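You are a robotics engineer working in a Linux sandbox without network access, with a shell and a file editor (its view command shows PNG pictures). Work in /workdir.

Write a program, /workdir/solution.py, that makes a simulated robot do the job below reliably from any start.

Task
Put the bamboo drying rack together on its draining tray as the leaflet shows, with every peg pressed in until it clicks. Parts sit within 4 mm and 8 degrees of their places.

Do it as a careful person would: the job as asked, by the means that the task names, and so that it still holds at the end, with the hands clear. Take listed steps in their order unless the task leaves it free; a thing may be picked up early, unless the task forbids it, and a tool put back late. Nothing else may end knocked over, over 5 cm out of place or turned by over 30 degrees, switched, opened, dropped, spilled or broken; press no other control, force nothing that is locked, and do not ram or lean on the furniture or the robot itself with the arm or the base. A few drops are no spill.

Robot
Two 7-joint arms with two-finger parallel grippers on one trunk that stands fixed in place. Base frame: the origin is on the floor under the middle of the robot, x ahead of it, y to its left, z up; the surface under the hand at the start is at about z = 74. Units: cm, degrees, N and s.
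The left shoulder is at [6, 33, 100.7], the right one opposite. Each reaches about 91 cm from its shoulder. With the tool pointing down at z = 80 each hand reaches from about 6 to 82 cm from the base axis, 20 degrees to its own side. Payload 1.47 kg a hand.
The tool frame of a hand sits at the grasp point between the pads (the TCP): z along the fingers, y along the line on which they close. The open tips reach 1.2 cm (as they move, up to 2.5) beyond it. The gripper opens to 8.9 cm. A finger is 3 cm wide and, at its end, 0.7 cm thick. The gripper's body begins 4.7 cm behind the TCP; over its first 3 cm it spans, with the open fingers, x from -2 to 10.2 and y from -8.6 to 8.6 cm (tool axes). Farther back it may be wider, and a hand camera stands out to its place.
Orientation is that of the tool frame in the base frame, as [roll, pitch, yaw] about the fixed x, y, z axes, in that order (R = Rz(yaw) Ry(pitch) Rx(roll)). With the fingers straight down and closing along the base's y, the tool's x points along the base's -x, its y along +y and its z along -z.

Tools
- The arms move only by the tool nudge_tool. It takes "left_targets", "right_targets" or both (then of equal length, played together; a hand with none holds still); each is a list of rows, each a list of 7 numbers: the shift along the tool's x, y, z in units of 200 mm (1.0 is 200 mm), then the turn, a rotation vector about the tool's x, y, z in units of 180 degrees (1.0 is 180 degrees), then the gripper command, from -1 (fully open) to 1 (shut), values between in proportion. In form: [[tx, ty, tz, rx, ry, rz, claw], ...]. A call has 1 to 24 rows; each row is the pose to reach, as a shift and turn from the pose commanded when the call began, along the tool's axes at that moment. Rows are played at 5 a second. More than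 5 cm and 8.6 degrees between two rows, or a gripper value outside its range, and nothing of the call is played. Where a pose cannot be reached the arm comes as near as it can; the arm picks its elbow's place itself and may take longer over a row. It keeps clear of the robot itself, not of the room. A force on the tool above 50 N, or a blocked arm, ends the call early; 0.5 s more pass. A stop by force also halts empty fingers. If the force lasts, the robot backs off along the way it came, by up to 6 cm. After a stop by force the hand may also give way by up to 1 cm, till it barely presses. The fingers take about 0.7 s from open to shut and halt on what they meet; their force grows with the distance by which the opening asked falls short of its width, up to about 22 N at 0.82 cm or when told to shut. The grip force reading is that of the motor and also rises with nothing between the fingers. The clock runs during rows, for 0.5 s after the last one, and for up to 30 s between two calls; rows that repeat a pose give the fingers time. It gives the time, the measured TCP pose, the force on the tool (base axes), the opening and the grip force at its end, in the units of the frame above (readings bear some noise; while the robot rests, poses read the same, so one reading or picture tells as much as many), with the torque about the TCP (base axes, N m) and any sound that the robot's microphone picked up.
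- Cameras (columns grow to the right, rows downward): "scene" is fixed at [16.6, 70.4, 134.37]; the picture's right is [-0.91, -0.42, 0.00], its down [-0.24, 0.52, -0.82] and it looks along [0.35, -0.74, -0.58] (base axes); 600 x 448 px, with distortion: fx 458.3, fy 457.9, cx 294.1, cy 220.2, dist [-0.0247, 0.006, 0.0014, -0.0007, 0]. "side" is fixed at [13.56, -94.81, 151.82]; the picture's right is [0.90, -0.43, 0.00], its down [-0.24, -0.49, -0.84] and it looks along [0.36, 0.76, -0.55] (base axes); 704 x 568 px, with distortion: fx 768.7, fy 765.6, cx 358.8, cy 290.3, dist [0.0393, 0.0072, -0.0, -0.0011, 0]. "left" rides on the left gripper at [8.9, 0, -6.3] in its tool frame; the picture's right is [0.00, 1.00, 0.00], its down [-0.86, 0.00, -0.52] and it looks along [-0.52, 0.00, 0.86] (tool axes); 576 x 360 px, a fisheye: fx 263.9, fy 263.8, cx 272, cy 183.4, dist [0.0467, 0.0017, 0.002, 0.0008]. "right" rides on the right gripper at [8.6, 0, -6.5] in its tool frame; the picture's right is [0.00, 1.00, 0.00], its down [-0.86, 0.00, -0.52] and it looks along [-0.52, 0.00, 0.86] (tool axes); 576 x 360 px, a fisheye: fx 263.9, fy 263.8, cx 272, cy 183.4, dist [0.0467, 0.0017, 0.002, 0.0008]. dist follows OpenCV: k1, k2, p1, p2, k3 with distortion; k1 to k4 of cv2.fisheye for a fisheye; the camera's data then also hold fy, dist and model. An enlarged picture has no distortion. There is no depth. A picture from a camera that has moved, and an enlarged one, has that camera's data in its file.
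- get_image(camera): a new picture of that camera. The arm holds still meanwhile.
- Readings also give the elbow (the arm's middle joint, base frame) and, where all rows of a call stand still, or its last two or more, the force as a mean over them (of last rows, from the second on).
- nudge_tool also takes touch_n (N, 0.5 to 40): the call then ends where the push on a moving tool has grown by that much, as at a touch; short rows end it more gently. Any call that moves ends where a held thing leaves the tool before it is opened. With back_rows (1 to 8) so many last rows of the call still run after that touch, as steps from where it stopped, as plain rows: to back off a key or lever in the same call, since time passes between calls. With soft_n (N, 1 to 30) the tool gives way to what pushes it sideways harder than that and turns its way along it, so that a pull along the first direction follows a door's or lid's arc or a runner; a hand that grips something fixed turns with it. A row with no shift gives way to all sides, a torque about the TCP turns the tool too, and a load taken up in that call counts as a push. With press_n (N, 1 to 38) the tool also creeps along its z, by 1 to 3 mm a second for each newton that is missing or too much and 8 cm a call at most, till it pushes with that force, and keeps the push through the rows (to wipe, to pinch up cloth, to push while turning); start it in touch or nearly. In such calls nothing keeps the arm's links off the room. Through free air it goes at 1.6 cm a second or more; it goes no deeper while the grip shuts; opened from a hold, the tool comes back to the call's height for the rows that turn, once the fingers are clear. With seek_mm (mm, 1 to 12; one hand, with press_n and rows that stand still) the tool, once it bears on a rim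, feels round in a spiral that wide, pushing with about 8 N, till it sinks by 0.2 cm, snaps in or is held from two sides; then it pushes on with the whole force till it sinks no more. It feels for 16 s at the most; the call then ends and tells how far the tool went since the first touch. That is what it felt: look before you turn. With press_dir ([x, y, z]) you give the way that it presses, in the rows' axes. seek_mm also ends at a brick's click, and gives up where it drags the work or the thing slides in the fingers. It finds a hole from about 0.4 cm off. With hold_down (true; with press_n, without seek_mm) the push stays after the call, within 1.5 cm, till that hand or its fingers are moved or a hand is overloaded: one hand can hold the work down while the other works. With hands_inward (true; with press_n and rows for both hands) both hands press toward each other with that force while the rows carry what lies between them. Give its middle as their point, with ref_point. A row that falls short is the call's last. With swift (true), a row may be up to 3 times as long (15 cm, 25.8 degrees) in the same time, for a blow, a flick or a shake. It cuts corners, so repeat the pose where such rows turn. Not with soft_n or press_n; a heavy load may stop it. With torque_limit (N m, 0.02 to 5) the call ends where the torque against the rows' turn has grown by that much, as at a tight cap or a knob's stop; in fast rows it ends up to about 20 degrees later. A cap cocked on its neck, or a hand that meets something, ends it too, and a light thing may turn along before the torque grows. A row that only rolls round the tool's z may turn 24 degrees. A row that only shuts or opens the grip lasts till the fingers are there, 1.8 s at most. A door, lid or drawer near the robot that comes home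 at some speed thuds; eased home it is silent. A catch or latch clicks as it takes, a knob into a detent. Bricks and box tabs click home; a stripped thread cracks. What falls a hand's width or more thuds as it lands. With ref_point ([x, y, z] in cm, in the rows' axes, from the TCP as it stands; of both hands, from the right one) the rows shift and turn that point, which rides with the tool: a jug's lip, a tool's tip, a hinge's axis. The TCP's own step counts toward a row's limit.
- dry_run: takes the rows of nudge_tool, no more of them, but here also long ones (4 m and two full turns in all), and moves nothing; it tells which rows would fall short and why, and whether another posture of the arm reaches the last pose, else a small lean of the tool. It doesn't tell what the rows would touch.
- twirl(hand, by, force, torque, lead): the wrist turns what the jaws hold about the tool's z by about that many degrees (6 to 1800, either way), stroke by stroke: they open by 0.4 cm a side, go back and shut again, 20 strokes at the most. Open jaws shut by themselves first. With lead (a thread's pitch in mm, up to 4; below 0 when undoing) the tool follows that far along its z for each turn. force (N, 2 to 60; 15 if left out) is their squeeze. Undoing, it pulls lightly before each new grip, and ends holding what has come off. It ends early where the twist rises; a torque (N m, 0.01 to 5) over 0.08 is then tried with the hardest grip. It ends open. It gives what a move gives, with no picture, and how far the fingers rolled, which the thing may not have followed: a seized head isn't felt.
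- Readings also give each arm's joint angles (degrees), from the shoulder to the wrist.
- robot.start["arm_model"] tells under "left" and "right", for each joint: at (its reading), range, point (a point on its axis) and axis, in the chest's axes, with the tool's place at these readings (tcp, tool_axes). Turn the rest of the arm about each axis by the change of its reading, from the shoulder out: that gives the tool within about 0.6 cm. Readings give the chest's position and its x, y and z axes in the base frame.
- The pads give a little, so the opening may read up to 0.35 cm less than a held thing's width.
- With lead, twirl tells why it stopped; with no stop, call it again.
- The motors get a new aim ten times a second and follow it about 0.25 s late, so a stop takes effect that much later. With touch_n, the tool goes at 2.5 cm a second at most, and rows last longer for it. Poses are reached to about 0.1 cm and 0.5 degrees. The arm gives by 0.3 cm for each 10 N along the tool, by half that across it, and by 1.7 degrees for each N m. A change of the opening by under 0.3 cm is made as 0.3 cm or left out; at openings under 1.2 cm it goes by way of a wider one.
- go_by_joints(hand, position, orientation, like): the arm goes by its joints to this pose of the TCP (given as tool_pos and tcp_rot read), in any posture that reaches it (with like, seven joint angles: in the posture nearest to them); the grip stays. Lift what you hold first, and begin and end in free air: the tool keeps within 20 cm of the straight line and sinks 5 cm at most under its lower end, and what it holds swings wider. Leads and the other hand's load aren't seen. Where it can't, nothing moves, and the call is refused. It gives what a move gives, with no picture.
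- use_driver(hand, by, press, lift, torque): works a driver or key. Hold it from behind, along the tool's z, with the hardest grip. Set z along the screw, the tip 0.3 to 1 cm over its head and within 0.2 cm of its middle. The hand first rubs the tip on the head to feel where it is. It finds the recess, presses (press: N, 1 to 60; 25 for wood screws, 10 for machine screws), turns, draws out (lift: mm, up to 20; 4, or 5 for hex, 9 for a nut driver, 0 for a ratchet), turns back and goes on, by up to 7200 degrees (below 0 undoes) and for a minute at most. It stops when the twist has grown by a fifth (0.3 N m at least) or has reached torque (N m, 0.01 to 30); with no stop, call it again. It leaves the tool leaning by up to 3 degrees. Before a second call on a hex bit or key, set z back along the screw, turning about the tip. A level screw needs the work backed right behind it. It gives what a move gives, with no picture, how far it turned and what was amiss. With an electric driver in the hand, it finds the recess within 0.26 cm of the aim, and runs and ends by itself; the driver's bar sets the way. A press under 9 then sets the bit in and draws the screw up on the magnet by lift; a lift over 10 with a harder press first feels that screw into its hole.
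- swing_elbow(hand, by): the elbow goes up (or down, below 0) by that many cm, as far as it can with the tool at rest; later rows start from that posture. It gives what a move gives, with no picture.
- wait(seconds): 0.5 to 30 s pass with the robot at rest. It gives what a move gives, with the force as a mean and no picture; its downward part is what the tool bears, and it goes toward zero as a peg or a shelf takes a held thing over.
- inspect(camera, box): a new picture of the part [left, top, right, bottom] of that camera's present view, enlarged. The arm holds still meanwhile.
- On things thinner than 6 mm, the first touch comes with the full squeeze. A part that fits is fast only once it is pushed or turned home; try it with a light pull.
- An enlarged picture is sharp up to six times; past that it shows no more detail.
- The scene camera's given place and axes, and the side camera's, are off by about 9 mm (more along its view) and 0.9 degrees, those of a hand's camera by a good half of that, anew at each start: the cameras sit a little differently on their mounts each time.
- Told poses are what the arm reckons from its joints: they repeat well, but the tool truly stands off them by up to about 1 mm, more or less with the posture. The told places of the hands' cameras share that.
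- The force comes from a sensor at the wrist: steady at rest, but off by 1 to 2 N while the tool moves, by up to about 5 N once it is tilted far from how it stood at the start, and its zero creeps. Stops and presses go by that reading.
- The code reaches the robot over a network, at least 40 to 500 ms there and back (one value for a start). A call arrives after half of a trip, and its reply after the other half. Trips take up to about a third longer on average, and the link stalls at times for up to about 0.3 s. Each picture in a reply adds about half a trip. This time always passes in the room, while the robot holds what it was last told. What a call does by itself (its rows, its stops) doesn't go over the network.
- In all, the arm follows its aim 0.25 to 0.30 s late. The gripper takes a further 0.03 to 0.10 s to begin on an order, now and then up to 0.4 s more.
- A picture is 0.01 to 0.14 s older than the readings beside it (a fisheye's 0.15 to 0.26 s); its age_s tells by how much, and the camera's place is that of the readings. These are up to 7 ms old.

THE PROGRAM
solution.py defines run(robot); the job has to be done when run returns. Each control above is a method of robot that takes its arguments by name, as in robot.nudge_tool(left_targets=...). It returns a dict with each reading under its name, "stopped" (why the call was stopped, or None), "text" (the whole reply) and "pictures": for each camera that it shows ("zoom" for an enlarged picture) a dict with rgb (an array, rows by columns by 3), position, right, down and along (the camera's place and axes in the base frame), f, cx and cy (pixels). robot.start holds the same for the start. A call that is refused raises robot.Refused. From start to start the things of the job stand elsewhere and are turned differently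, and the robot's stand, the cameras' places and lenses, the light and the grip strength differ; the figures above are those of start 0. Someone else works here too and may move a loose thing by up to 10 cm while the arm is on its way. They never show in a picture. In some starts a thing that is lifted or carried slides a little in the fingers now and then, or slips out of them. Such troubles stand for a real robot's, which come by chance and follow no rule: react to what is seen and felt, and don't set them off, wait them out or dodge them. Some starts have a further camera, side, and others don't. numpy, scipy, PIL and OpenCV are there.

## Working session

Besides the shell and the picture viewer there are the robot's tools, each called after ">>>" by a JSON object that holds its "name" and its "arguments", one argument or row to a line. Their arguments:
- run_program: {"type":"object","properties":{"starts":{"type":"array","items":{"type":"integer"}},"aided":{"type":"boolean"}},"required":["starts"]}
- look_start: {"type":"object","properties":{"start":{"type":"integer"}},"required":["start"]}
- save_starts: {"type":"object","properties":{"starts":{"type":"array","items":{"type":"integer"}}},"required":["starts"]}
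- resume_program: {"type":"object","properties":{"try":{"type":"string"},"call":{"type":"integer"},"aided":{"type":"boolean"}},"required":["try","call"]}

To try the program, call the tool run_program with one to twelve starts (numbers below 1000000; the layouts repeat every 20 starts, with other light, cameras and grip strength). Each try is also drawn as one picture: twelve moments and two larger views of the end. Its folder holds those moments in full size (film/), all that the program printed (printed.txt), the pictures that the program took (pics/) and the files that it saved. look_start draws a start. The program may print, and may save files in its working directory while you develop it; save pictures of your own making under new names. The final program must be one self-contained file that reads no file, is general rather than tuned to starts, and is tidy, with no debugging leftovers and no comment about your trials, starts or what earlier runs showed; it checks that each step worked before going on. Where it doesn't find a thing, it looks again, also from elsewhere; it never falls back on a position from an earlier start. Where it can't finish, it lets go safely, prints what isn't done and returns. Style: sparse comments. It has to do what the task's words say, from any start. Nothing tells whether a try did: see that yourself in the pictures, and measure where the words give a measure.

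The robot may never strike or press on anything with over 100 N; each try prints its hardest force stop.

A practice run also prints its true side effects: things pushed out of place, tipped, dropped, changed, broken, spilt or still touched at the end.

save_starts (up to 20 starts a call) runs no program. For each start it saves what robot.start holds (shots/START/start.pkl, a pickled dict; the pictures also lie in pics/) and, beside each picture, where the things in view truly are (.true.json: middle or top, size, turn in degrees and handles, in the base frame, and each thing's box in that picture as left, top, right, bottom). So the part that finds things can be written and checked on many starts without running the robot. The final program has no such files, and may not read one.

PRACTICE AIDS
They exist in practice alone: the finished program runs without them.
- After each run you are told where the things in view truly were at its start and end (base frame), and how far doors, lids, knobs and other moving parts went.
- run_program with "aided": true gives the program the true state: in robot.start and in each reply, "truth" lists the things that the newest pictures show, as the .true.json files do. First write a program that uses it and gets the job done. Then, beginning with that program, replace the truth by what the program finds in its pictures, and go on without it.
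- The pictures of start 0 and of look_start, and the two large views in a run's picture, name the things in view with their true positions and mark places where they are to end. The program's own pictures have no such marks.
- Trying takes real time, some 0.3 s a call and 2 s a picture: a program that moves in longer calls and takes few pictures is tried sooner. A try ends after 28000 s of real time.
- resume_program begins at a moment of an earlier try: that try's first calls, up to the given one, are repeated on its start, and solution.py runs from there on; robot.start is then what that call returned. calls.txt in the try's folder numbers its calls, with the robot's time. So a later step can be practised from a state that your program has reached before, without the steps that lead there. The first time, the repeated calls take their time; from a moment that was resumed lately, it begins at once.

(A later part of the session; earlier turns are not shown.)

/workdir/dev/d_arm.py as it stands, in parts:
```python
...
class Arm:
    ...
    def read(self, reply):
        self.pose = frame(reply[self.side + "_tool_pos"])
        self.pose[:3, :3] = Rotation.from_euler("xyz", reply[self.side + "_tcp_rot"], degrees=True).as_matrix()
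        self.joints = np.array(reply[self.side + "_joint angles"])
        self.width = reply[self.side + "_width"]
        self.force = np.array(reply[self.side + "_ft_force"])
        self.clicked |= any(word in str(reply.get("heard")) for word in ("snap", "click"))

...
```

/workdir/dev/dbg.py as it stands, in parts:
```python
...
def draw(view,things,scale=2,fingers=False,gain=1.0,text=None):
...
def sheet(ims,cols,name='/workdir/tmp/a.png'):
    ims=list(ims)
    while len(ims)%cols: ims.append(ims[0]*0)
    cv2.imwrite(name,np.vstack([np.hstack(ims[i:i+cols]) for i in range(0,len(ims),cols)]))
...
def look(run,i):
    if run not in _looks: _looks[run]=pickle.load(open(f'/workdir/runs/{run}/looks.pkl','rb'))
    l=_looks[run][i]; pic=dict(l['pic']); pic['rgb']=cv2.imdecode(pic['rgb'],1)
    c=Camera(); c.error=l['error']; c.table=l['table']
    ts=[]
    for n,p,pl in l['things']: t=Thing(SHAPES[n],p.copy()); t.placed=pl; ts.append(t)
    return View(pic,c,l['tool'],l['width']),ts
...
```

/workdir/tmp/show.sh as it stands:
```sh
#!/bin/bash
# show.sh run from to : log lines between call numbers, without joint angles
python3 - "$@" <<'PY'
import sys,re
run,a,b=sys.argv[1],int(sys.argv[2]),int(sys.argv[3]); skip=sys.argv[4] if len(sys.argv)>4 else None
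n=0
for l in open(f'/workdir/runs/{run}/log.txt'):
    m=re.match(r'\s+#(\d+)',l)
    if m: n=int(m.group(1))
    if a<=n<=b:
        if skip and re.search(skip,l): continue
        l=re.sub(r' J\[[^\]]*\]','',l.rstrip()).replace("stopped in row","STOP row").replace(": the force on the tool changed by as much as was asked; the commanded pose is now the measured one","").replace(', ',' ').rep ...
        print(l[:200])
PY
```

View /workdir/runs/010_start109/film.png

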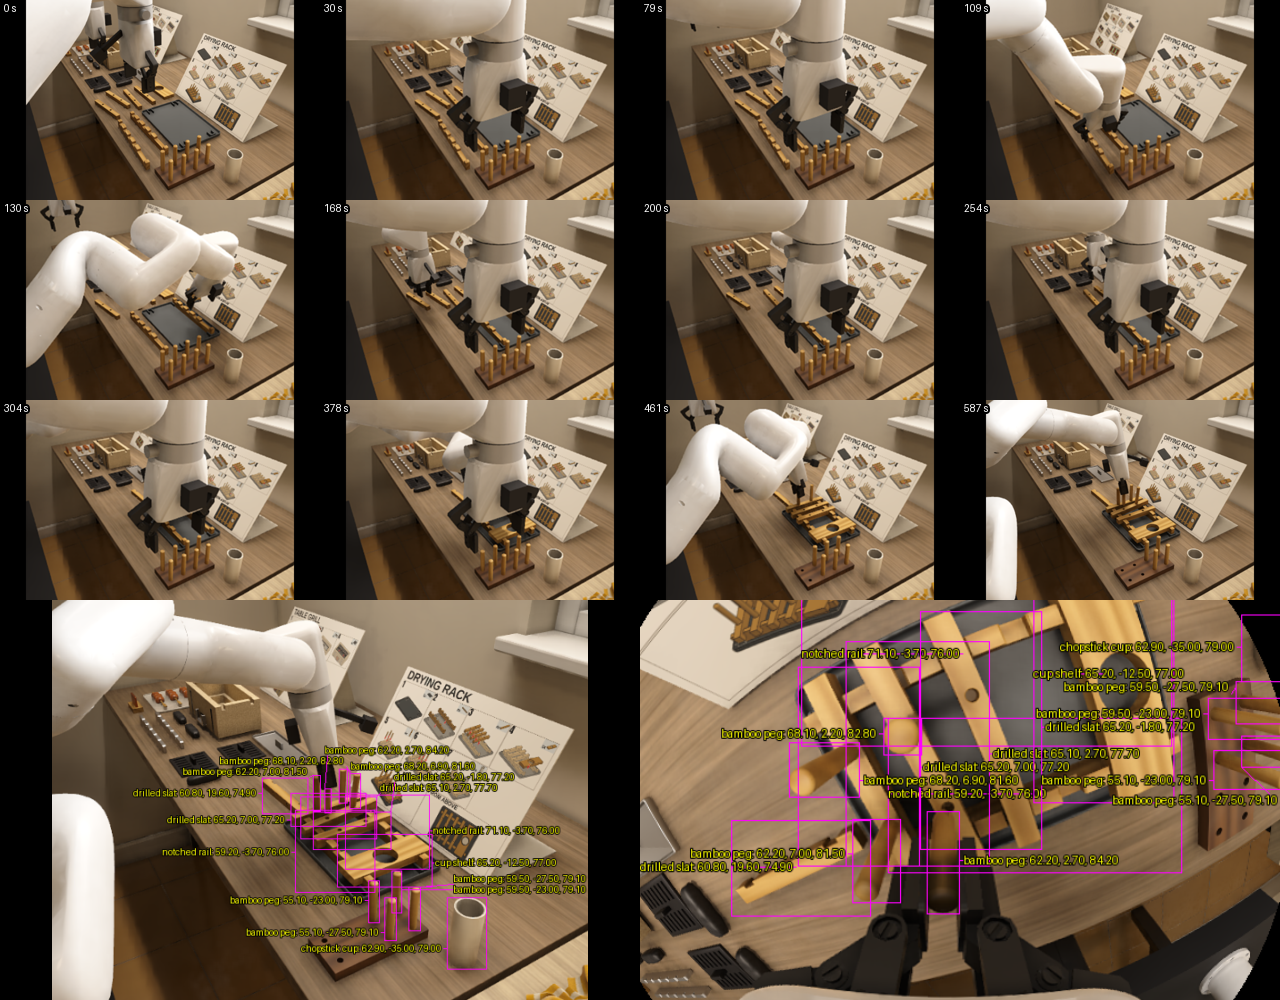

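```bash
cd /workdir; tmp/show.sh 010_start109 156 240 "observe (peg|cup|shelf|tray|rail|slat)"
```

```text
  #156 t355 l 2r  p[64.38 -12.57 80.92] F[-0.2 0.1 -0.2] w5.6 g27
  #157 t359 l 15r {'touch_n': 6} p[64.42 -12.51 79.58] F[-0.2 0.3 1.0] w5.6 g28 STOP row 15 (left hand): the force on the tool changed by as much as was asked; the commanded pose now lies on the row's
   short 0.43 [0.08 -0.0 0.43]
  #158 t360 l 2r  p[64.33 -12.51 82.42] F[-0.2 -0.1 0.0] w5.6 g28
  #159 look 41
   held shelf at [65.15 -12.4 80.33] d[0.0 -0.03 0.02 0.03 -0.46 -0.03] s0.78/92
   held shelf at [65.27 -12.41 79.17] d[-0.27 -0.03 1.15 -0.01 13.17 0.01] s0.40/136 loose
  #160 t363 l 2r  p[64.32 -12.59 80.68] F[-0.2 -0.1 -0.4] w5.6 g28
  #161 t366 l 14r {'touch_n': 6} p[64.37 -12.52 80.28] F[-0.5 0.1 -0.3] w5.6 g28 STOP row 8 (left hand): the force on the tool changed by as much as was asked; the commanded pose now lies on the row's
   short 1.17 [0.05 0.02 1.17]
  #162 t367 l 2r  p[64.31 -12.65 82.39] F[0.0 -0.1 -0.4] w5.6 g28
  #163 look 42
   held shelf at [65.13 -12.51 80.3] d[-0.02 -0.02 -0.0 -0.05 -0.19 0.14] s0.80/91
   held shelf at [65.25 -12.51 79.21] d[-0.3 -0.02 1.07 -0.01 12.55 0.05] s0.40/137 loose
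  #164 t370 l 2r  p[64.32 -12.54 80.81] F[-0.4 0.1 -0.3] w5.6 g28
  #165 t374 l 14r {'touch_n': 6} p[64.31 -12.55 79.18] F[-2.8 1.9 4.0] w5.6 g28
   short 0.04 [-0.02 0.0 0.04]
  #166 t376 l 2r  p[64.3 -12.55 79.18] F[-0.3 0.0 0.4] w7.11 g0
  #167 t377 l 2r  p[62.91 -12.55 82.63] F[-0.2 0.1 0.4] w7.11 g0
  #168 t378 l 4r  p[61.53 -12.55 86.33] F[-0.3 0.0 0.3] w8.88 g0
  #169 look 43
== far peg of slat 1
 plan left peg [46.1 -23.1 79.1] c0.2 x-0.2 (6.4 -43 ln10)(6.5 -63 ln9) o2.8/2.8
  #170 t384 l 16r  p[46.31 -21.46 90.89] F[-0.3 0.2 0.4] w8.88 g0
  #171 look 44
  #172 t387 l 5r  p[46.63 -21.94 86.42] F[-0.3 0.3 0.4] w2.77 g0
  #173 t389 l 8r {'touch_n': 6} p[46.59 -22.53 82.98] F[-0.3 0.3 0.4] w2.77 g0
  #174 t391 l 2r  p[46.59 -22.53 82.99] F[-0.5 0.2 0.6] w1.29 g28
  #175 t394 l 13r  p[68.07 7.39 88.08] F[-0.5 0.4 0.2] w1.29 g28
  #176 look 45
   held peg at [68.03 7.14 84.23] d[-0.05 0.08 -0.0 -0.0 -0.11 -0.0] s0.69/35
   held peg at [68.01 7.03 85.09] d[0.2 0.1 -0.83 -0.02 4.26 -0.0] s0.70/30 loose
  #177 t396 l 2r  p[68.11 7.31 86.66] F[-0.4 0.3 0.2] w1.29 g28
  #178 t413 l 4r {'press_n': 10 'seek_mm': 4} p[68.4 7.05 85.26] F[-1.0 0.2 1.7] w1.29 g28 the left tool went since the first touch: [0.27 -0.26 -0.78] | heard: snap | STOP row 4 (left hand): it sank 
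   pressed True [-1.0 0.2 1.7]
   short -0.14 [0.3 -0.23 -0.14]
  #179 t414 l 2r  p[68.4 7.05 85.26] F[-0.4 0.1 0.4] w2.77 g0
  #180 t415 l 2r  p[68.45 7.72 89.19] F[-0.4 0.3 0.3] w2.77 g0
  #181 t417 l 4r  p[68.44 8.37 93.16] F[-0.7 0.2 0.2] w8.85 g0
  #182 look 46
== near peg of slat 1
 plan right peg [46.5 -27.3 79.2] c0.2 x-0.2 (33.3 -59 ln10)(6.4 -37 ln9) o2.8/2.8
  #183 t422 l 15r  p[38.03 42.02 105.98] F[-0.3 0.0 0.2] w8.85 g0
  #184 t428 r 23r  p[45.51 -26.21 90.76] F[-0.3 -0.7 -0.3] w8.88 g0
  #185 look 47
  #186 t430 r 5r  p[45.89 -26.93 86.33] F[-0.3 -0.7 -0.4] w2.77 g0
  #187 t432 r 8r {'touch_n': 6} p[46.24 -27.42 82.89] F[-0.3 -0.7 -0.3] w2.77 g0
  #188 t434 r 2r  p[46.25 -27.41 82.9] F[0.2 -0.9 0.0] w1.29 g28
  #189 t438 r 16r  p[62.05 7.05 87.74] F[-0.1 -0.8 -0.3] w1.29 g28
  #190 look 48
   held peg at [62.16 6.99 84.01] d[-0.01 0.06 -0.0 -0.01 -0.01 -0.0] s0.40/30
   held peg at [61.87 7.07 85.5] d[-0.04 -0.02 -1.52 -0.03 -6.62 -0.0] s0.28/19 loose
  #191 t440 r 2r  p[62.01 6.93 86.23] F[-0.2 -0.6 -0.4] w1.29 g28
  #192 t458 r 4r {'press_n': 10 'seek_mm': 4} p[62.02 6.97 85.44] F[-2.0 -0.8 7.2] w1.29 g28 the right tool went since the first touch: [0.01 -0.01 -0.46]
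  #193 t459 r 3r  p[62.06 6.94 85.07] F[-1.8 -0.7 8.0] w1.29 g28 heard: snap
   pressed True [-1.8 -0.7 8.0]
   short -0.19 [0.03 -0.07 -0.19]
  #194 t461 r 2r  p[62.06 6.93 85.07] F[-0.3 -0.7 -0.6] w2.77 g0
  #195 t462 r 3r  p[61.41 6.73 88.28] F[-0.3 -0.9 -0.6] w2.77 g0
  #196 t464 r 4r  p[60.67 6.8 92.24] F[-0.4 -0.7 -0.7] w8.85 g0
  #197 look 49
== far peg of slat 2
 plan left peg [50.8 -22.9 79.1] c0.4 x-0.2 (5.0 3 ln10)(6.4 -35 ln9) o2.8/2.8
  #198 t470 r 17r  p[38.16 -42.14 106.02] F[-0.2 -0.5 -0.5] w8.85 g0
  #199 t475 l 22r  p[49.67 -21.69 90.99] F[-0.4 0.4 0.2] w8.85 g0
  #200 look 50
  #201 t477 l 5r  p[50.05 -22.32 86.64] F[-0.6 0.2 0.4] w2.8 g0
  #202 t480 l 9r {'touch_n': 6} p[50.54 -22.72 83.11] F[-0.7 0.2 0.5] w2.8 g0
  #203 t482 l 2r  p[50.53 -22.72 83.11] F[-0.6 0.2 0.5] w1.29 g28
  #204 t485 l 11r  p[67.95 2.85 88.34] F[-0.6 0.3 0.3] w1.29 g28
  #205 look 51
   held peg at [68.11 2.66 84.37] d[-0.01 -0.05 0.0 0.0 -0.07 0.0] s0.36/32
   held peg at [68.4 2.21 85.89] d[0.79 -0.07 -1.41 0.02 1.61 0.0] s0.63/24 loose
  #206 t487 l 3r  p[67.83 3.02 86.4] F[-1.5 0.2 11.8] w1.29 g28
  #207 t504 l 4r {'press_n': 10 'seek_mm': 4} p[67.89 3.04 86.24] F[-3.5 -0.4 9.2] w1.29 g28 the left tool went since the first touch: [0.04 0.02 -0.15]
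   short 2.18 [0.18 -0.23 2.18]
  #208 t505 l 2r  p[67.76 3.48 86.27] F[-0.2 -0.9 2.3] w1.29 g28
  #209 look 52
   held peg at [68.15 2.98 83.8] d[-0.08 -0.01 -0.01 0.01 -0.12 0.0] s0.52/25
   held peg at [68.35 2.63 84.37] d[0.4 -0.01 -0.51 -0.01 -3.83 -0.0] s0.44/31 loose
  #210 t508 l 2r  p[67.87 3.25 86.23] F[-1.7 1.3 11.5] w1.29 g28
  #211 t525 l 4r {'press_n': 10 'seek_mm': 4} p[67.86 3.3 86.07] F[-2.5 -1.3 9.0] w1.29 g28 the left tool went since the first touch: [-0.01 0.04 -0.16]
   short 2.0 [0.18 0.1 2.0]
  #212 t526 l 2r  p[67.68 3.38 86.31] F[-0.5 0.3 0.3] w1.29 g27
  #213 look 53
   held peg at [68.01 2.88 83.84] d[-0.02 0.03 -0.0 -0.0 0.01 -0.0] s0.21/22
   held peg at [68.04 2.94 83.73] d[-0.06 -0.03 0.09 -0.0 -12.01 -0.0] s0.52/29 loose
  #214 t529 l 3r  p[67.6 3.62 85.97] F[-2.1 1.8 8.7] w1.29 g28
  #215 t546 l 4r {'press_n': 10 'seek_mm': 4} p[67.69 3.63 85.86] F[-3.0 0.8 9.0] w1.29 g28 the left tool went since the first touch: [0.06 0.02 -0.11]
   short 1.88 [0.2 0.03 1.88]
  #216 t547 l 2r  p[67.42 3.76 86.07] F[-0.5 0.1 0.6] w1.29 g28
  #217 look 54
   held peg at [68.03 2.84 83.67] d[0.01 0.04 0.0 0.02 -0.07 0.01] s0.27/27
   held peg at [67.91 3.07 83.46] d[-0.31 0.04 0.11 0.03 -5.16 0.02] s0.43/28 loose
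  #218 t550 l 2r  p[67.66 3.7 85.78] F[-2.2 2.0 6.4] w1.29 g28
  #219 t561 l 4r {'press_n': 10 'seek_mm': 4} p[67.65 3.18 85.25] F[-0.6 0.1 1.6] w1.29 g28 the left tool went since the first touch: [-0.01 -0.51 -0.54] | STOP row 4 (left hand): it sank and bears ag
   short 1.16 [0.05 -0.46 1.16]
  #220 t562 l 2r  p[67.63 3.6 86.85] F[-0.5 0.5 0.4] w1.29 g28
  #221 t563 l 2r  p[67.63 3.62 86.89] F[-0.4 0.3 0.8] w2.77 g0
  #222 t565 l 3r  p[66.75 5.1 90.47] F[-0.5 0.4 0.8] w2.77 g0
  #223 t566 l 4r  p[65.93 6.64 94.08] F[-0.4 0.4 0.8] w8.85 g0
  #224 look 55
== near peg of slat 2
 plan right peg [50.7 -27.4 79.1] c0.2 x-0.2 (28.5 -69 ln10)(7.6 -59 ln9) o2.8/2.8
  #225 t571 l 14r  p[37.87 41.88 106.11] F[-0.4 0.0 0.3] w8.85 g0
  #226 t577 r 24r  p[50.0 -26.08 90.99] F[-0.3 -0.5 -0.6] w8.85 g0
  #227 look 56
  #228 t579 r 5r  p[50.24 -26.84 86.52] F[-0.5 -0.6 -0.7] w2.72 g0
  #229 t582 r 8r {'touch_n': 6} p[50.59 -27.4 83.08] F[-0.3 -0.6 -0.5] w2.72 g0
  #230 t583 r 2r  p[50.59 -27.4 83.08] F[-0.3 -0.8 -0.6] w1.29 g27
  #231 t587 r 12r  p[62.03 2.82 88.2] F[-0.5 -0.7 -1.0] w1.29 g28
  #232 look 57
   held peg at [62.14 2.79 84.25] d[0.0 -0.02 0.0 0.0 0.01 0.0] s0.20/30
   held peg at [62.06 2.78 85.82] d[0.2 0.03 -1.55 0.02 -5.43 0.0] s0.39/21 loose
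Traceback (most recent call last):
  File "solution.py" line 1307 in run
    try: _run(_Robot(robot))
         ~~~~^^^^^^^^^^^^^^^
  File "solution.py" line 1238 in run
    job.assemble()
    ~~~~~~~~~~~~^^
  File "solution.py" line 1227 in assemble
    self.fill(ready[0])
    ~~~~~~~~~^^^^^^^^^^
  File "solution.py" line 1287 in g
    try: out = f(self *a **k)
               ~^^^^^^^^^^^^^^^
  File "solution.py" line 1217 in fill
    self.place(plan slot)
    ~~~~~~~~~~^^^^^^^^^^^^
  File "solution.py" line 1287 in g
    try: out = f(self *a **k)
               ~^^^^^^^^^^^^^^^
  File "solution.py" line 1186 in place
    goal = slot.goal(self.tray)
  File "solution.py" line 885 in goal
    holes = apply(under[0].pose [(k * HOLE_X * (self.shape is PEG) 0 0) for k in (-1 1)])
                  ^^^^^^^^^^^^^
AttributeError: 'NoneType' object has no attribute 'pose'
```

```bash
cd /workdir; tmp/show.sh 010_start104 24 145 "observe (peg|cup|shelf|tray|rail|slat)|look|^  #[0-9]+ t[0-9]+ . [0-9]+r  p.* g0 J" | cut -c1-170
```

```text
  #24 t75 l 0r {'hand': 'left'} p[37.97 41.94 105.98] F[-0.1 0.1 -0.6] w8.87 g0
   LOST cup
 plan left rail [50.8 6.0 75.6] c5.7 x-1.5 (28.0 -76 ln35)(1.8 -84 ln34) o2.9/2.9
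  #40 t151 l 8r {'touch_n': 6} p[50.59 8.93 77.66] F[-0.3 0.2 -0.6] w2.84 g0
  #41 t152 l 2r  p[50.59 8.92 77.67] F[-0.5 -0.2 0.0] w1.4 g28
  #42 t155 l 11r  p[76.04 9.07 86.29] F[-0.4 0.5 -0.9] w1.4 g28
   held rail at [75.95 6.14 84.22] d[0.03 0.11 -0.01 0.05 0.27 -0.01] s0.88/66
   held rail at [75.94 6.2 84.44] d[0.1 0.12 -0.22 0.09 -1.16 -0.05] s0.87/64 loose
  #44 t158 l 5r  p[76.09 9.07 79.69] F[-0.3 -0.1 -1.4] w1.4 g29
  #45 t161 l 13r {'touch_n': 6} p[76.11 9.08 78.09] F[0.0 -0.1 1.4] w1.4 g28
   short -0.13 [0.05 -0.05 -0.13]
== near rail
 plan left rail [56.1 8.3 75.6] c0.0 x0.0 (16.6 -60 ln0)(8.5 -65 ln0) o2.9/2.9
  #53 t172 l 8r {'touch_n': 6} p[56.2 8.21 77.04] F[-0.2 -0.3 -0.2] w2.88 g0
  #54 t173 l 2r  p[56.21 8.21 77.06] F[-0.3 0.0 -0.1] w1.4 g28
  #55 t175 l 7r  p[64.04 6.15 85.61] F[-0.3 -0.3 -1.2] w1.4 g28
   held rail at [63.92 6.12 84.14] d[0.01 0.13 -0.01 0.02 0.45 0.09] s0.71/53
   held rail at [63.91 6.11 84.32] d[0.02 0.13 -0.19 0.02 -0.59 0.06] s0.76/50 loose
  #57 t178 l 5r  p[64.28 6.21 78.91] F[-0.4 -0.4 -0.8] w1.4 g28
  #58 t181 l 13r {'touch_n': 6} p[64.19 6.19 77.46] F[-4.7 -0.5 2.7] w1.4 g28
   short -0.15 [-0.08 -0.0 -0.15]
== slat 1
 plan left slat [56.9 35.1 75.0] c0.0 x0.0 (21.6 77 ln0)(6.3 14 ln0) o3.3/3.3
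  #67 t197 l 9r {'touch_n': 6} p[56.94 35.07 76.9] F[-0.4 -0.1 -0.7] w3.28 g0
  #68 t198 l 2r  p[56.94 35.07 76.9] F[-0.3 -0.1 -0.6] w1.8 g28
  #69 t202 l 14r  p[69.98 16.69 82.15] F[-0.3 -0.1 -1.0] w1.8 g27
   held slat at [70.04 16.6 80.29] d[0.07 0.09 -0.03 0.01 0.32 0.12] s0.69/75
   held slat at [70.03 16.61 80.38] d[0.06 0.09 -0.12 0.01 -0.57 0.14] s0.86/73 loose
  #71 t204 l 2r  p[69.93 16.83 80.73] F[-0.3 -0.3 -0.9] w1.8 g28
  #72 t207 l 15r {'touch_n': 6} p[69.97 16.84 79.46] F[-0.3 -0.3 0.3] w1.8 g28 STOP row 13 (left hand): the force on the tool changed by as much as was asked; the command
   short 0.47 [0.05 0.03 0.47]
  #73 t208 l 2r  p[69.85 16.8 82.23] F[-0.3 -0.1 -0.6] w1.8 g28
   held slat at [69.91 16.69 80.44] d[-0.02 0.01 0.02 0.0 -0.04 0.04] s0.85/73
   held slat at [69.91 16.69 80.43] d[-0.02 0.01 0.03 0.0 -0.13 0.03] s0.85/73 loose
  #75 t210 l 2r  p[70.05 16.86 80.86] F[-0.4 -0.3 -0.8] w1.8 g28
  #76 t214 l 14r {'touch_n': 6} p[70.15 16.82 79.51] F[0.1 -0.1 0.0] w1.8 g28 STOP row 14 (left hand): the force on the tool changed by as much as was asked; the commande
   short 0.26 [0.07 0.02 0.26]
  #77 t215 l 2r  p[70.11 16.76 82.51] F[-0.1 -0.1 -0.9] w1.8 g28
   held slat at [70.14 16.68 80.69] d[-0.02 -0.01 0.02 0.0 0.04 0.0] s0.85/74
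   held slat at [70.14 16.68 80.67] d[-0.02 -0.01 0.04 -0.0 0.08 -0.01] s0.84/74 loose
  #79 t217 l 2r  p[70.08 16.76 81.01] F[-0.3 -0.3 -0.8] w1.8 g28
  #80 t220 l 14r {'touch_n': 6} p[70.17 16.79 79.5] F[0.0 0.0 -0.1] w1.8 g28 STOP row 14 (left hand): the force on the tool changed by as much as was asked; the commanded
   short 0.17 [0.05 0.01 0.17]
== slat 2
 plan left slat [70.5 31.1 75.0] c0.2 x0.0 (8.0 -82 ln0)(5.1 18 ln0) o3.3/3.3
  #88 t233 l 8r {'touch_n': 6} p[70.4 31.25 76.78] F[-0.1 -0.1 -0.4] w3.28 g0
  #89 t234 l 2r  p[70.4 31.21 76.85] F[-0.2 -0.4 -0.3] w1.8 g28
  #90 t238 l 15r  p[70.06 12.35 82.31] F[-0.3 -0.4 -0.7] w1.8 g28
   held slat at [69.96 12.27 80.54] d[-0.07 0.08 -0.06 0.01 0.25 0.11] s0.85/75
   held slat at [69.97 12.28 80.58] d[-0.07 0.08 -0.1 0.01 0.27 0.14] s0.85/74 loose
  #92 t241 l 2r  p[70.16 12.57 80.75] F[-0.1 -0.3 -0.7] w1.8 g28
  #93 t244 l 14r {'touch_n': 6} p[70.23 12.46 79.06] F[-1.5 -3.0 3.2] w1.8 g28
   short -0.04 [0.07 -0.1 -0.04]
== slat 3
 plan left slat [50.2 33.6 75.0] c0.3 x0.0 (28.5 -90 ln9)(7.9 23 ln9) o3.3/3.3
  #101 t257 l 8r {'touch_n': 6} p[50.16 34.06 76.99] F[-0.2 -0.4 -0.2] w3.28 g0
  #102 t258 l 2r  p[50.16 34.05 77.0] F[0.1 -0.3 -0.1] w1.8 g28
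  #103 t262 l 15r  p[69.56 7.96 82.38] F[-0.1 -0.4 -0.7] w1.8 g28
   held slat at [69.92 7.87 80.43] d[-0.09 0.1 -0.05 0.01 0.34 0.04] s0.90/68
   held slat at [69.92 7.87 80.46] d[-0.09 0.1 -0.09 0.0 0.14 0.05] s0.90/68 loose
  #105 t264 l 2r  p[69.7 8.14 80.84] F[-0.3 -0.3 -0.7] w1.8 g28
  #106 t267 l 14r {'touch_n': 6} p[69.67 7.99 79.54] F[-0.7 -1.6 0.4] w1.8 g28 STOP row 13 (left hand): the force on the tool changed by as much as was asked; the command
   short 0.33 [-0.03 -0.12 0.33]
  #107 t268 l 2r  p[69.76 8.32 82.46] F[-0.1 -0.2 -0.3] w1.8 g28
   held slat at [70.11 8.23 80.52] d[-0.01 -0.01 -0.01 -0.01 -0.11 0.04] s0.90/68
   held slat at [70.1 8.23 80.52] d[-0.01 -0.01 -0.02 -0.01 -0.22 0.05] s0.90/68 loose
  #109 t271 l 2r  p[69.78 7.81 81.02] F[-0.4 0.0 -0.6] w1.8 g28
  #110 t274 l 14r {'touch_n': 6} p[69.86 7.88 79.61] F[-0.5 0.8 0.2] w1.8 g28 STOP row 14 (left hand): the force on the tool changed by as much as was asked; the commande
   short 0.15 [0.03 -0.0 0.15]
== slat 4
 plan left slat [62.8 32.2 75.0] c0.4 x0.0 (15.6 92 ln9)(6.1 26 ln9) o3.3/3.3
TROUBLE in pick: a part is not where it was
== slat 1
   found slat [62.92 32.08 75.0 -0.0 0.0 87.62] 0.95
 plan left slat [62.8 32.2 75.1] c0.1 x0.0 (15.7 88 ln0)(6.4 13 ln0) o3.3/3.3
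TROUBLE in pick: a part is not where it was
== slat 1
   LOST slat
   found rail [64.1 5.91 76.0 -0.0 -0.0 -90.21] 0.73
Traceback (most recent call last):
  File "solution.py" line 1307 in run
    try: _run(_Robot(robot))
         ~~~~^^^^^^^^^^^^^^^
  File "solution.py" line 1238 in run
    job.assemble()
    ~~~~~~~~~~~~^^
  File "solution.py" line 1227 in assemble
    self.fill(ready[0])
    ~~~~~~~~~^^^^^^^^^^
  File "solution.py" line 1287 in g
    try: out = f(self *a **k)
               ~^^^^^^^^^^^^^^^
  File "solution.py" line 1215 in fill
    plan = self.choose(slot)
  File "solution.py" line 1287 in g
    try: out = f(self *a **k)
               ~^^^^^^^^^^^^^^^
  File "solution.py" line 1120 in choose
    best = plan_move(self.arms thing slot.goal(self.tray) self.things best.cost if best else 60) or best
                                       ~~~~~~~~~^^^^^^^^^^^
  File "solution.py" line 882 in goal
    far near = (apply(rail.pose (self.pose[0 3] 0 0)) for rail in under)
    ^^^^^^^^^
  File "solution.py" line 882 in <genexpr>
    far near = (apply(rail.pose (self.pose[0 3] 0 0)) for rail in under)
                       ^^^^^^^^^
AttributeError: 'NoneType' object has no attribute 'pose'
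```

View /workdir/runs/010_start104/film.png

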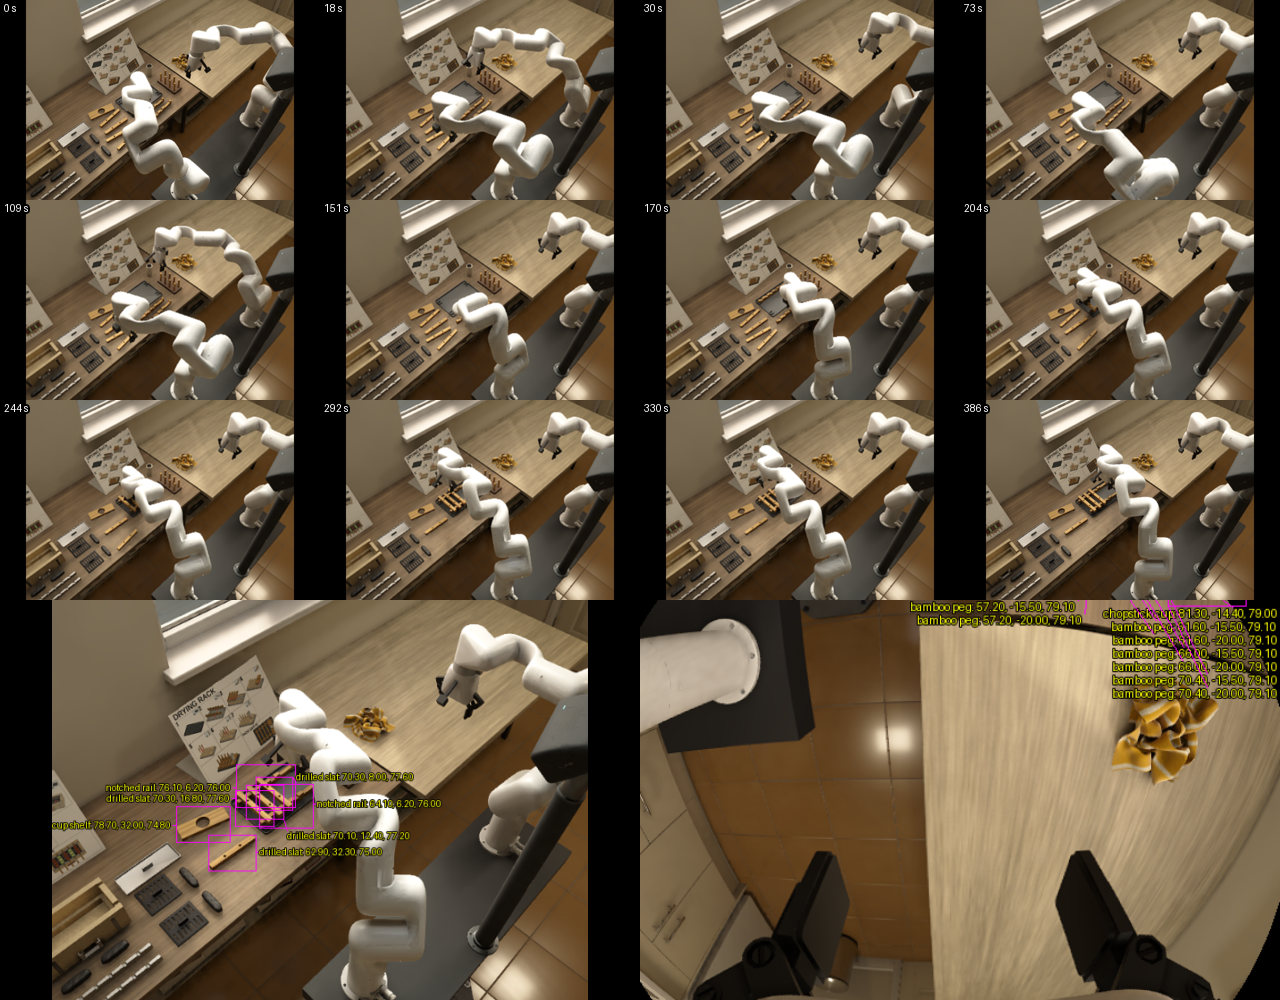

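```bash
cd /workdir; tmp/show.sh 010_start101 84 215 "observe (peg|cup|shelf|tray|rail|slat)|look|^  #[0-9]+ t[0-9]+ . [0-9]+r  p.* g0 J" | cut -c1-170; grep -h SURVEY runs/010_start1{02,15,04}/log.txt | cut -c1-900
```

```text
== slat 3
 plan right slat [41.5 23.3 75.0] c0.6 x3.0 (8.4 34 ln0)(13.8 -36 ln0) o3.3/3.3
  #89 t200 r 8r {'touch_n': 6} p[41.65 20.43 76.78] F[0.1 -0.2 -0.1] w3.28 g0
  #90 t202 r 2r  p[41.64 20.43 76.78] F[0.1 -0.1 -0.1] w1.8 g27
  #91 t203 r 16r  p[43.33 17.48 83.69] F[-0.1 -0.2 0.0] w0.0 g22 STOP row 5 (right hand): the held thing left the tool; the commanded pose is now the measured one
TROUBLE in travel: the part slipped out
  #92 t204 r 3r  p[43.33 17.45 89.77] F[0.0 -0.3 -0.1] w0.0 g22
== slat 3
  #93 t209 r 20r  p[37.94 -42.01 105.98] F[0.0 -0.1 -0.1] w0.0 g22
   found slat [41.67 22.45 74.98 0.0 -0.0 90.73] 1.0
 plan left slat [45.4 31.2 75.0] c0.2 x-1.5 (33.0 87 ln0)(13.5 31 ln0) o3.3/3.3
  #101 t225 l 8r {'touch_n': 6} p[45.45 32.55 76.78] F[0.1 -0.1 0.0] w3.28 g0
  #102 t226 l 2r  p[45.45 32.55 76.77] F[0.0 -0.1 0.1] w1.8 g27
  #103 t230 l 15r  p[56.71 3.14 82.04] F[0.0 0.1 0.1] w1.8 g27
   held slat at [55.36 3.1 80.32] d[0.13 0.02 -0.01 0.0 -0.59 -0.24] s0.90/84
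   held slat at [55.37 3.1 80.33] d[0.13 0.02 -0.03 0.0 -0.55 -0.24] s0.91/83 loose
  #105 t233 l 2r  p[56.46 3.12 80.56] F[0.0 0.0 -0.4] w1.8 g27
  #106 t236 l 14r {'touch_n': 6} p[56.45 3.03 79.28] F[-0.2 -1.5 -0.2] w1.8 g27 STOP row 12 (left hand): the force on the tool changed by as much as was asked; the comman
   short 0.29 [-0.03 -0.09 0.29]
  #107 t237 l 2r  p[56.42 3.28 82.26] F[0.2 -0.2 -0.4] w1.8 g27
   held slat at [55.1 3.22 80.55] d[0.01 0.02 -0.04 -0.0 -0.72 -0.07] s0.90/84
   held slat at [55.1 3.22 80.58] d[0.01 0.02 -0.06 0.0 -0.73 -0.07] s0.89/78 loose
  #109 t240 l 2r  p[56.46 2.99 80.65] F[0.0 -0.1 -0.2] w1.8 g27
  #110 t242 l 14r {'touch_n': 6} p[56.53 3.02 79.81] F[0.2 -0.4 0.0] w1.8 g27 STOP row 9 (left hand): the force on the tool changed by as much as was asked; the commanded
   short 0.82 [0.06 -0.09 0.82]
  #111 t243 l 2r  p[56.43 3.14 82.26] F[0.1 0.0 -0.5] w1.8 g26
   held slat at [55.13 3.09 80.53] d[0.0 -0.03 0.01 -0.01 0.15 0.07] s0.91/79
   held slat at [55.13 3.09 80.52] d[0.0 -0.03 0.02 -0.01 0.19 0.06] s0.91/83 loose
  #113 t247 l 2r  p[56.48 3.1 80.63] F[0.2 -0.1 -0.4] w1.8 g27
  #114 t249 l 14r {'touch_n': 6} p[56.48 3.06 79.83] F[-0.2 -0.2 0.8] w1.8 g27 STOP row 10 (left hand): the force on the tool changed by as much as was asked; the command
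   short 0.84 [0.02 -0.05 0.84]
  #115 t250 l 2r  p[56.49 3.23 82.23] F[0.2 -0.1 -0.5] w1.8 g27
   held slat at [55.14 3.15 80.5] d[-0.03 0.04 0.01 0.0 -0.04 -0.07] s0.90/77
   held slat at [55.13 3.15 80.49] d[-0.04 0.04 0.03 -0.0 -0.14 -0.06] s0.90/77 loose
  #117 t253 l 2r  p[56.41 3.07 80.59] F[0.1 -0.3 -0.3] w1.8 g27
  #118 t256 l 14r {'touch_n': 6} p[56.47 3.02 79.79] F[0.0 -0.3 -0.5] w1.8 g26 STOP row 9 (left hand): the force on the tool changed by as much as was asked; the commande
   short 0.83 [0.02 -0.08 0.83]
  #119 t257 l 2r  p[56.43 3.12 82.2] F[0.2 -0.1 -0.4] w1.8 g27
== slat 3
   LOST slat
 plan right slat [41.5 22.4 75.0] c0.0 x0.0 (6.7 33 ln0)(11.5 -35 ln0) o3.3/3.3
TROUBLE in travel: the arm did not get there
== slat 4
 plan right slat [41.5 22.4 75.0] c0.1 x1.5 (7.9 34 ln0)(15.3 -32 ln0) o3.3/3.3
TROUBLE in pick: a part is not where it was
== near rail
   found rail [61.2 1.45 75.98 0.0 0.0 -89.71] 0.86
 plan right rail [61.2 1.5 76.0] c0.0 x0.0 (7.4 58 ln0)(17.4 51 ln0) o2.9/2.9
  #147 t334 r 5r  p[61.35 1.54 81.67] F[-1.6 -2.0 8.9] w2.99 g1
  #148 t335 r 10r {'touch_n': 6} p[61.26 1.59 81.7] F[1.1 -0.6 2.3] w2.99 g2 STOP row 3 (right hand): the force on the tool changed by as much as was asked; the commanded
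TROUBLE in pick: the fingers met something
== near rail
 plan right rail [61.2 1.4 76.0] c0.0 x0.0 (7.4 58 ln0)(17.4 51 ln0) o2.9/2.9
  #153 t342 r 8r {'touch_n': 6} p[61.24 1.41 80.67] F[-0.2 -0.2 0.6] w2.88 g0 STOP row 3 (right hand): the force on the tool changed by as much as was asked; the commande
TROUBLE in pick: the fingers met something
== far peg of slat 1
 plan left peg [50.0 -17.3 79.1] c0.2 x-0.2 (7.5 -62 ln10)(17.4 -65 ln9) o2.8/2.8
  #159 t356 l 8r {'touch_n': 6} p[50.46 -16.91 83.14] F[0.3 -0.2 0.6] w2.75 g0
  #160 t358 l 2r  p[50.44 -16.89 83.16] F[0.4 -0.3 0.6] w1.28 g27
  #161 t361 l 11r  p[58.27 12.38 88.37] F[0.3 -0.4 0.7] w1.28 g27
   held peg at [58.37 12.13 84.35] d[-0.01 -0.07 0.0 -0.0 0.02 -0.0] s0.67/38
   held peg at [58.28 12.6 84.16] d[-0.5 -0.03 0.11 0.01 8.16 0.0] s0.68/34 loose
  #163 t362 l 2r  p[58.08 12.12 86.82] F[0.3 -0.2 0.6] w1.28 g27
  #164 t380 l 4r {'press_n': 10 'seek_mm': 4} p[58.34 11.93 85.58] F[-2.6 0.1 7.6] w1.28 g27 the left tool went since the first touch: [0.22 -0.2 -0.61]
  #165 t381 l 3r  p[58.33 11.93 85.31] F[-3.9 0.2 11.0] w1.28 g27 heard: snap
   pressed True [-3.9 0.2 11.0]
   short -0.27 [0.3 -0.17 -0.27]
== near peg of slat 1
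 plan right peg [57.7 -21.6 79.1] c0.0 x0.0 (19.0 -60 ln0)(7.3 -68 ln0) o2.8/2.8
  #171 t392 l 0r {'hand': 'left'} p[38.01 42.01 105.99] F[0.2 -0.2 0.1] w8.89 g0
  #175 t402 r 9r {'touch_n': 6} p[58.05 -21.66 83.21] F[0.1 -0.1 0.0] w2.84 g0
  #176 t403 r 2r  p[58.04 -21.67 83.21] F[0.1 -0.2 -0.1] w1.28 g27
  #177 t406 r 12r  p[52.25 11.75 88.39] F[0.0 -0.3 -0.2] w1.28 g27
   held peg at [52.27 11.78 84.31] d[0.0 -0.04 0.0 0.02 -0.02 -0.0] s0.77/36
   held peg at [52.33 11.78 84.93] d[0.07 -0.06 -0.62 0.01 7.86 -0.0] s0.68/35 loose
  #179 t408 r 2r  p[52.28 11.78 86.93] F[-0.1 -0.3 -0.1] w1.28 g27
  #180 t424 r 4r {'press_n': 10 'seek_mm': 4} p[51.99 12.09 85.47] F[-0.1 -0.4 0.8] w1.28 g28 the right tool went since the first touch: [-0.29 0.27 -0.74] | heard: snap 
   pressed True [-0.1 -0.4 0.8]
   short -0.09 [-0.37 0.27 -0.09]
== far peg of slat 2
 plan right peg [61.8 -24.0 79.1] c0.2 x-0.2 (17.8 -60 ln10)(7.8 -64 ln9) o2.8/2.8
  #188 t436 r 8r {'touch_n': 6} p[61.53 -23.79 83.09] F[0.0 -0.1 0.1] w2.84 g0
  #189 t437 r 2r  p[61.53 -23.79 83.1] F[0.0 -0.2 0.2] w1.28 g27
  #190 t440 r 11r  p[57.95 7.61 88.13] F[0.3 -0.1 -0.2] w1.28 g27
   held peg at [58.24 7.55 84.16] d[0.07 -0.08 0.01 -0.0 -0.18 -0.0] s0.81/32
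   held peg at [58.51 7.46 84.82] d[0.46 -0.09 -0.59 0.03 0.5 0.0] s0.88/30 loose
  #192 t442 r 2r  p[57.87 7.55 86.7] F[0.2 -0.2 0.0] w1.28 g27
  #193 t459 r 4r {'press_n': 10 'seek_mm': 4} p[57.57 7.63 85.64] F[1.3 1.6 7.7] w1.28 g27 the right tool went since the first touch: [-0.32 0.04 -0.76]
  #194 t460 r 3r  p[57.54 7.64 85.27] F[1.2 1.9 10.0] w1.28 g27 heard: snap
   pressed True [1.2 1.9 10.0]
   short -0.1 [-0.34 0.02 -0.1]
== near peg of slat 2
 plan right peg [54.1 -19.3 79.1] c0.0 x0.0 (21.9 -63 ln0)(10.3 -65 ln0) o2.8/2.8
  #202 t472 r 8r {'touch_n': 6} p[54.2 -19.36 83.07] F[0.0 -0.3 0.0] w2.75 g0
  #203 t473 r 2r  p[54.2 -19.37 83.07] F[0.0 -0.3 0.0] w1.28 g27
  #204 t476 r 10r  p[52.25 7.39 88.13] F[0.3 -0.4 -0.3] w1.28 g27
   held peg at [52.29 7.4 84.15] d[0.05 -0.01 0.02 0.01 -0.2 -0.0] s0.75/36
   held peg at [52.27 7.43 84.7] d[0.01 -0.03 -0.53 0.0 9.98 0.0] s0.74/34 loose
  #206 t478 r 2r  p[52.16 7.34 86.63] F[0.2 -0.2 -0.1] w1.28 g27
  #207 t493 r 4r {'press_n': 10 'seek_mm': 4} p[51.84 7.55 85.39] F[-0.1 -0.3 0.6] w1.28 g27 the right tool went since the first touch: [-0.38 0.14 -0.71] | STOP row 4 (r
  #208 t495 r 3r  p[51.85 7.57 85.33] F[-1.5 -2.0 7.0] w1.28 g27 heard: snap
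   pressed True [-1.5 -2.0 7.0]
   short -0.03 [-0.3 0.2 -0.03]
SURVEY tray [60.04, 6.11] -90; leaflet [78.56, 2.37] -104; peg block [47.12, -19.02] -167; peg [52.96, -15.3] 1; peg [48.67, -16.38] 0; peg [54.04, -19.66] 1; peg [40.06, -18.37] -2; peg [44.53, -17.36] 3; peg [41.33, -22.67] -2; peg [45.53, -21.66] -4; peg [49.83, -20.74] -4; cup [64.89, -19.21] 0; shelf [69.38, 32.24] 37; rail [45.2, 3.81] -89; slat [57.17, 31.87] 90; slat [39.46, 32.03] 75; slat [52.49, 30.26] 83; slat [47.08, 34.82] 84 cams [([0.35, 0.3, -0.02, -0.21, -0.0, -0.12], [0.33, 0.2]), ([0.98, 0.67, -0.2, 0.2, 0.04, -0.34], [0.31, 0.2])]
SURVEY tray [55.04, 6.25] -90; leaflet [73.03, 1.34] -94; peg block [40.39, -15.87] 174; peg [47.28, -14.33] 0; peg [46.74, -18.8] -1; peg [34.0, -12.91] 0; peg [42.93, -13.91] 4; peg [38.49, -13.4] -0; peg [33.44, -17.32] -1; peg [42.4, -18.41] -0; peg [37.8, -17.85] -1; cup [59.09, -14.42] 0; shelf [58.19, 32.61] 90; rail [38.88, 5.12] -94; slat [46.48, 36.22] 96; slat [50.94, 31.81] 91; slat [34.11, 33.01] 91; slat [37.83, 30.1] 91 cams [([-0.23, 0.17, -0.13, -0.01, 0.22, 0.07], [0.41, 0.22]), ([0.09, -0.56, 0.59, 0.09, 0.43, -0.24], [0.29, 0.19])]
SURVEY tray [69.97, 6.08] -90; leaflet [90.96, -0.28] -83; peg block [63.95, -17.84] -180; peg [70.51, -15.52] 1; peg [57.34, -15.65] -0; peg [57.44, -20.12] -2; peg [66.14, -15.61] -2; peg [66.09, -20.09] 1; peg [70.57, -20.08] 2; peg [61.72, -15.64] -3; peg [61.82, -20.04] -11; shelf [78.72, 31.78] 76; rail [50.81, 5.95] -84; rail [56.19, 8.17] -86; slat [50.29, 33.48] 97; slat [70.48, 31.12] 96; slat [62.82, 32.1] 87; slat [56.86, 35.1] 80 cams [([0.26, -0.2, 0.51, 0.31, 0.18, -0.06], [0.51, 0.29]), ([-0.35, 0.42, -0.24, -0.32, -0.26, -0.42], [0.39, 0.26])]
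```

```bash
cd /workdir; tmp/show.sh 010_start101 100 122 "observe (peg|cup|shelf)" | cut -c1-150 | grep -n "look\|ob " | head -40; cat > tmp/v1.py <<'EOF'
exec(open('/workdir/dev/dbg.py').read())
run=sys.argv[1]; ims=[]
for i in sys.argv[2:]:
    v,ts=look(run,int(i)); ims.append(draw(v,ts,2,text=f'{run} {i}'))
sheet(ims,2 if len(ims)>2 else 1)
EOF
```

```text
5:  #104 look 26
6:   ob tray at [55.18 1.17 74.06] d[-0.11 -0.09 0.05 -0.0 0.0 -0.17] s0.78/122
7:   ob rail at [61.2 1.41 76.05] d[0.0 0.06 -0.0 0.0 0.0 0.03] s0.83/96
8:   ob rail at [49.12 1.16 76.06] d[-0.06 -0.04 0.0 0.0 -0.0 0.16] s0.98/64
9:   ob slat at [55.19 7.43 77.26] d[0.07 0.01 0.0 0.0 0.0 -0.09] s1.00/78
10:   ob slat at [55.12 11.81 77.27] d[0.04 -0.0 0.0 -0.0 0.0 -0.15] s0.92/101
11:   ob slat at [41.18 22.73 74.99] d[-0.49 0.41 0.01 0.0 0.0 0.33] s1.00/93
18:  #108 look 27
19:   ob tray at [55.17 1.14 74.07] d[-0.01 -0.02 0.01 0.0 -0.0 0.05] s0.79/122
20:   ob rail at [61.18 1.38 76.07] d[-0.02 -0.0 0.0 -0.0 -0.0 -0.14] s0.85/94
21:   ob rail at [49.16 1.1 76.07] d[0.05 -0.03 -0.0 -0.0 0.0 -0.02] s0.94/64
22:   ob slat at [55.16 7.41 77.28] d[-0.02 -0.0 0.0 0.0 0.0 -0.0] s1.00/78
23:   ob slat at [55.1 11.79 77.28] d[-0.0 -0.0 0.0 -0.0 -0.0 0.24] s0.94/108
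24:   ob slat at [41.44 22.51 74.99] d[0.26 -0.22 -0.0 0.0 0.0 -0.22] s1.00/94
31:  #112 look 28
32:   ob tray at [55.16 1.18 74.07] d[-0.01 0.04 -0.01 -0.0 -0.0 0.03] s0.79/122
33:   ob rail at [61.16 1.43 76.06] d[-0.01 0.01 0.0 -0.0 -0.0 -0.01] s0.86/96
34:   ob rail at [49.16 1.11 76.06] d[0.01 -0.02 -0.0 -0.0 0.0 -0.03] s0.94/65
35:   ob slat at [55.15 7.44 77.27] d[-0.0 -0.0 0.0 0.0 0.0 0.08] s1.00/80
36:   ob slat at [55.09 11.83 77.27] d[-0.0 -0.0 -0.0 -0.0 0.0 0.11] s0.95/101
37:   ob slat at [41.44 22.52 74.99] d[-0.0 0.02 0.0 0.0 0.0 0.1] s1.00/93
44:  #116 look 29
45:   ob tray at [55.13 1.14 74.02] d[-0.04 -0.05 -0.04 -0.0 0.0 -0.05] s0.79/122
46:   ob rail at [61.13 1.38 76.01] d[-0.0 0.0 0.0 -0.0 -0.0 -0.01] s0.87/94
47:   ob rail at [49.12 1.06 76.02] d[-0.0 -0.01 -0.0 -0.0 0.0 -0.03] s0.94/64
48:   ob slat at [55.11 7.4 77.23] d[-0.01 -0.0 -0.0 0.0 0.0 0.05] s1.00/78
49:   ob slat at [55.06 11.77 77.23] d[-0.0 -0.0 -0.0 -0.0 0.0 0.02] s0.95/108
50:   ob slat at [41.5 22.44 74.99] d[0.06 -0.09 0.0 0.0 0.0 -0.16] s1.00/96
```

```bash
cd /workdir; python tmp/v1.py 010_start101 26 28
```

```text
(no output)
```

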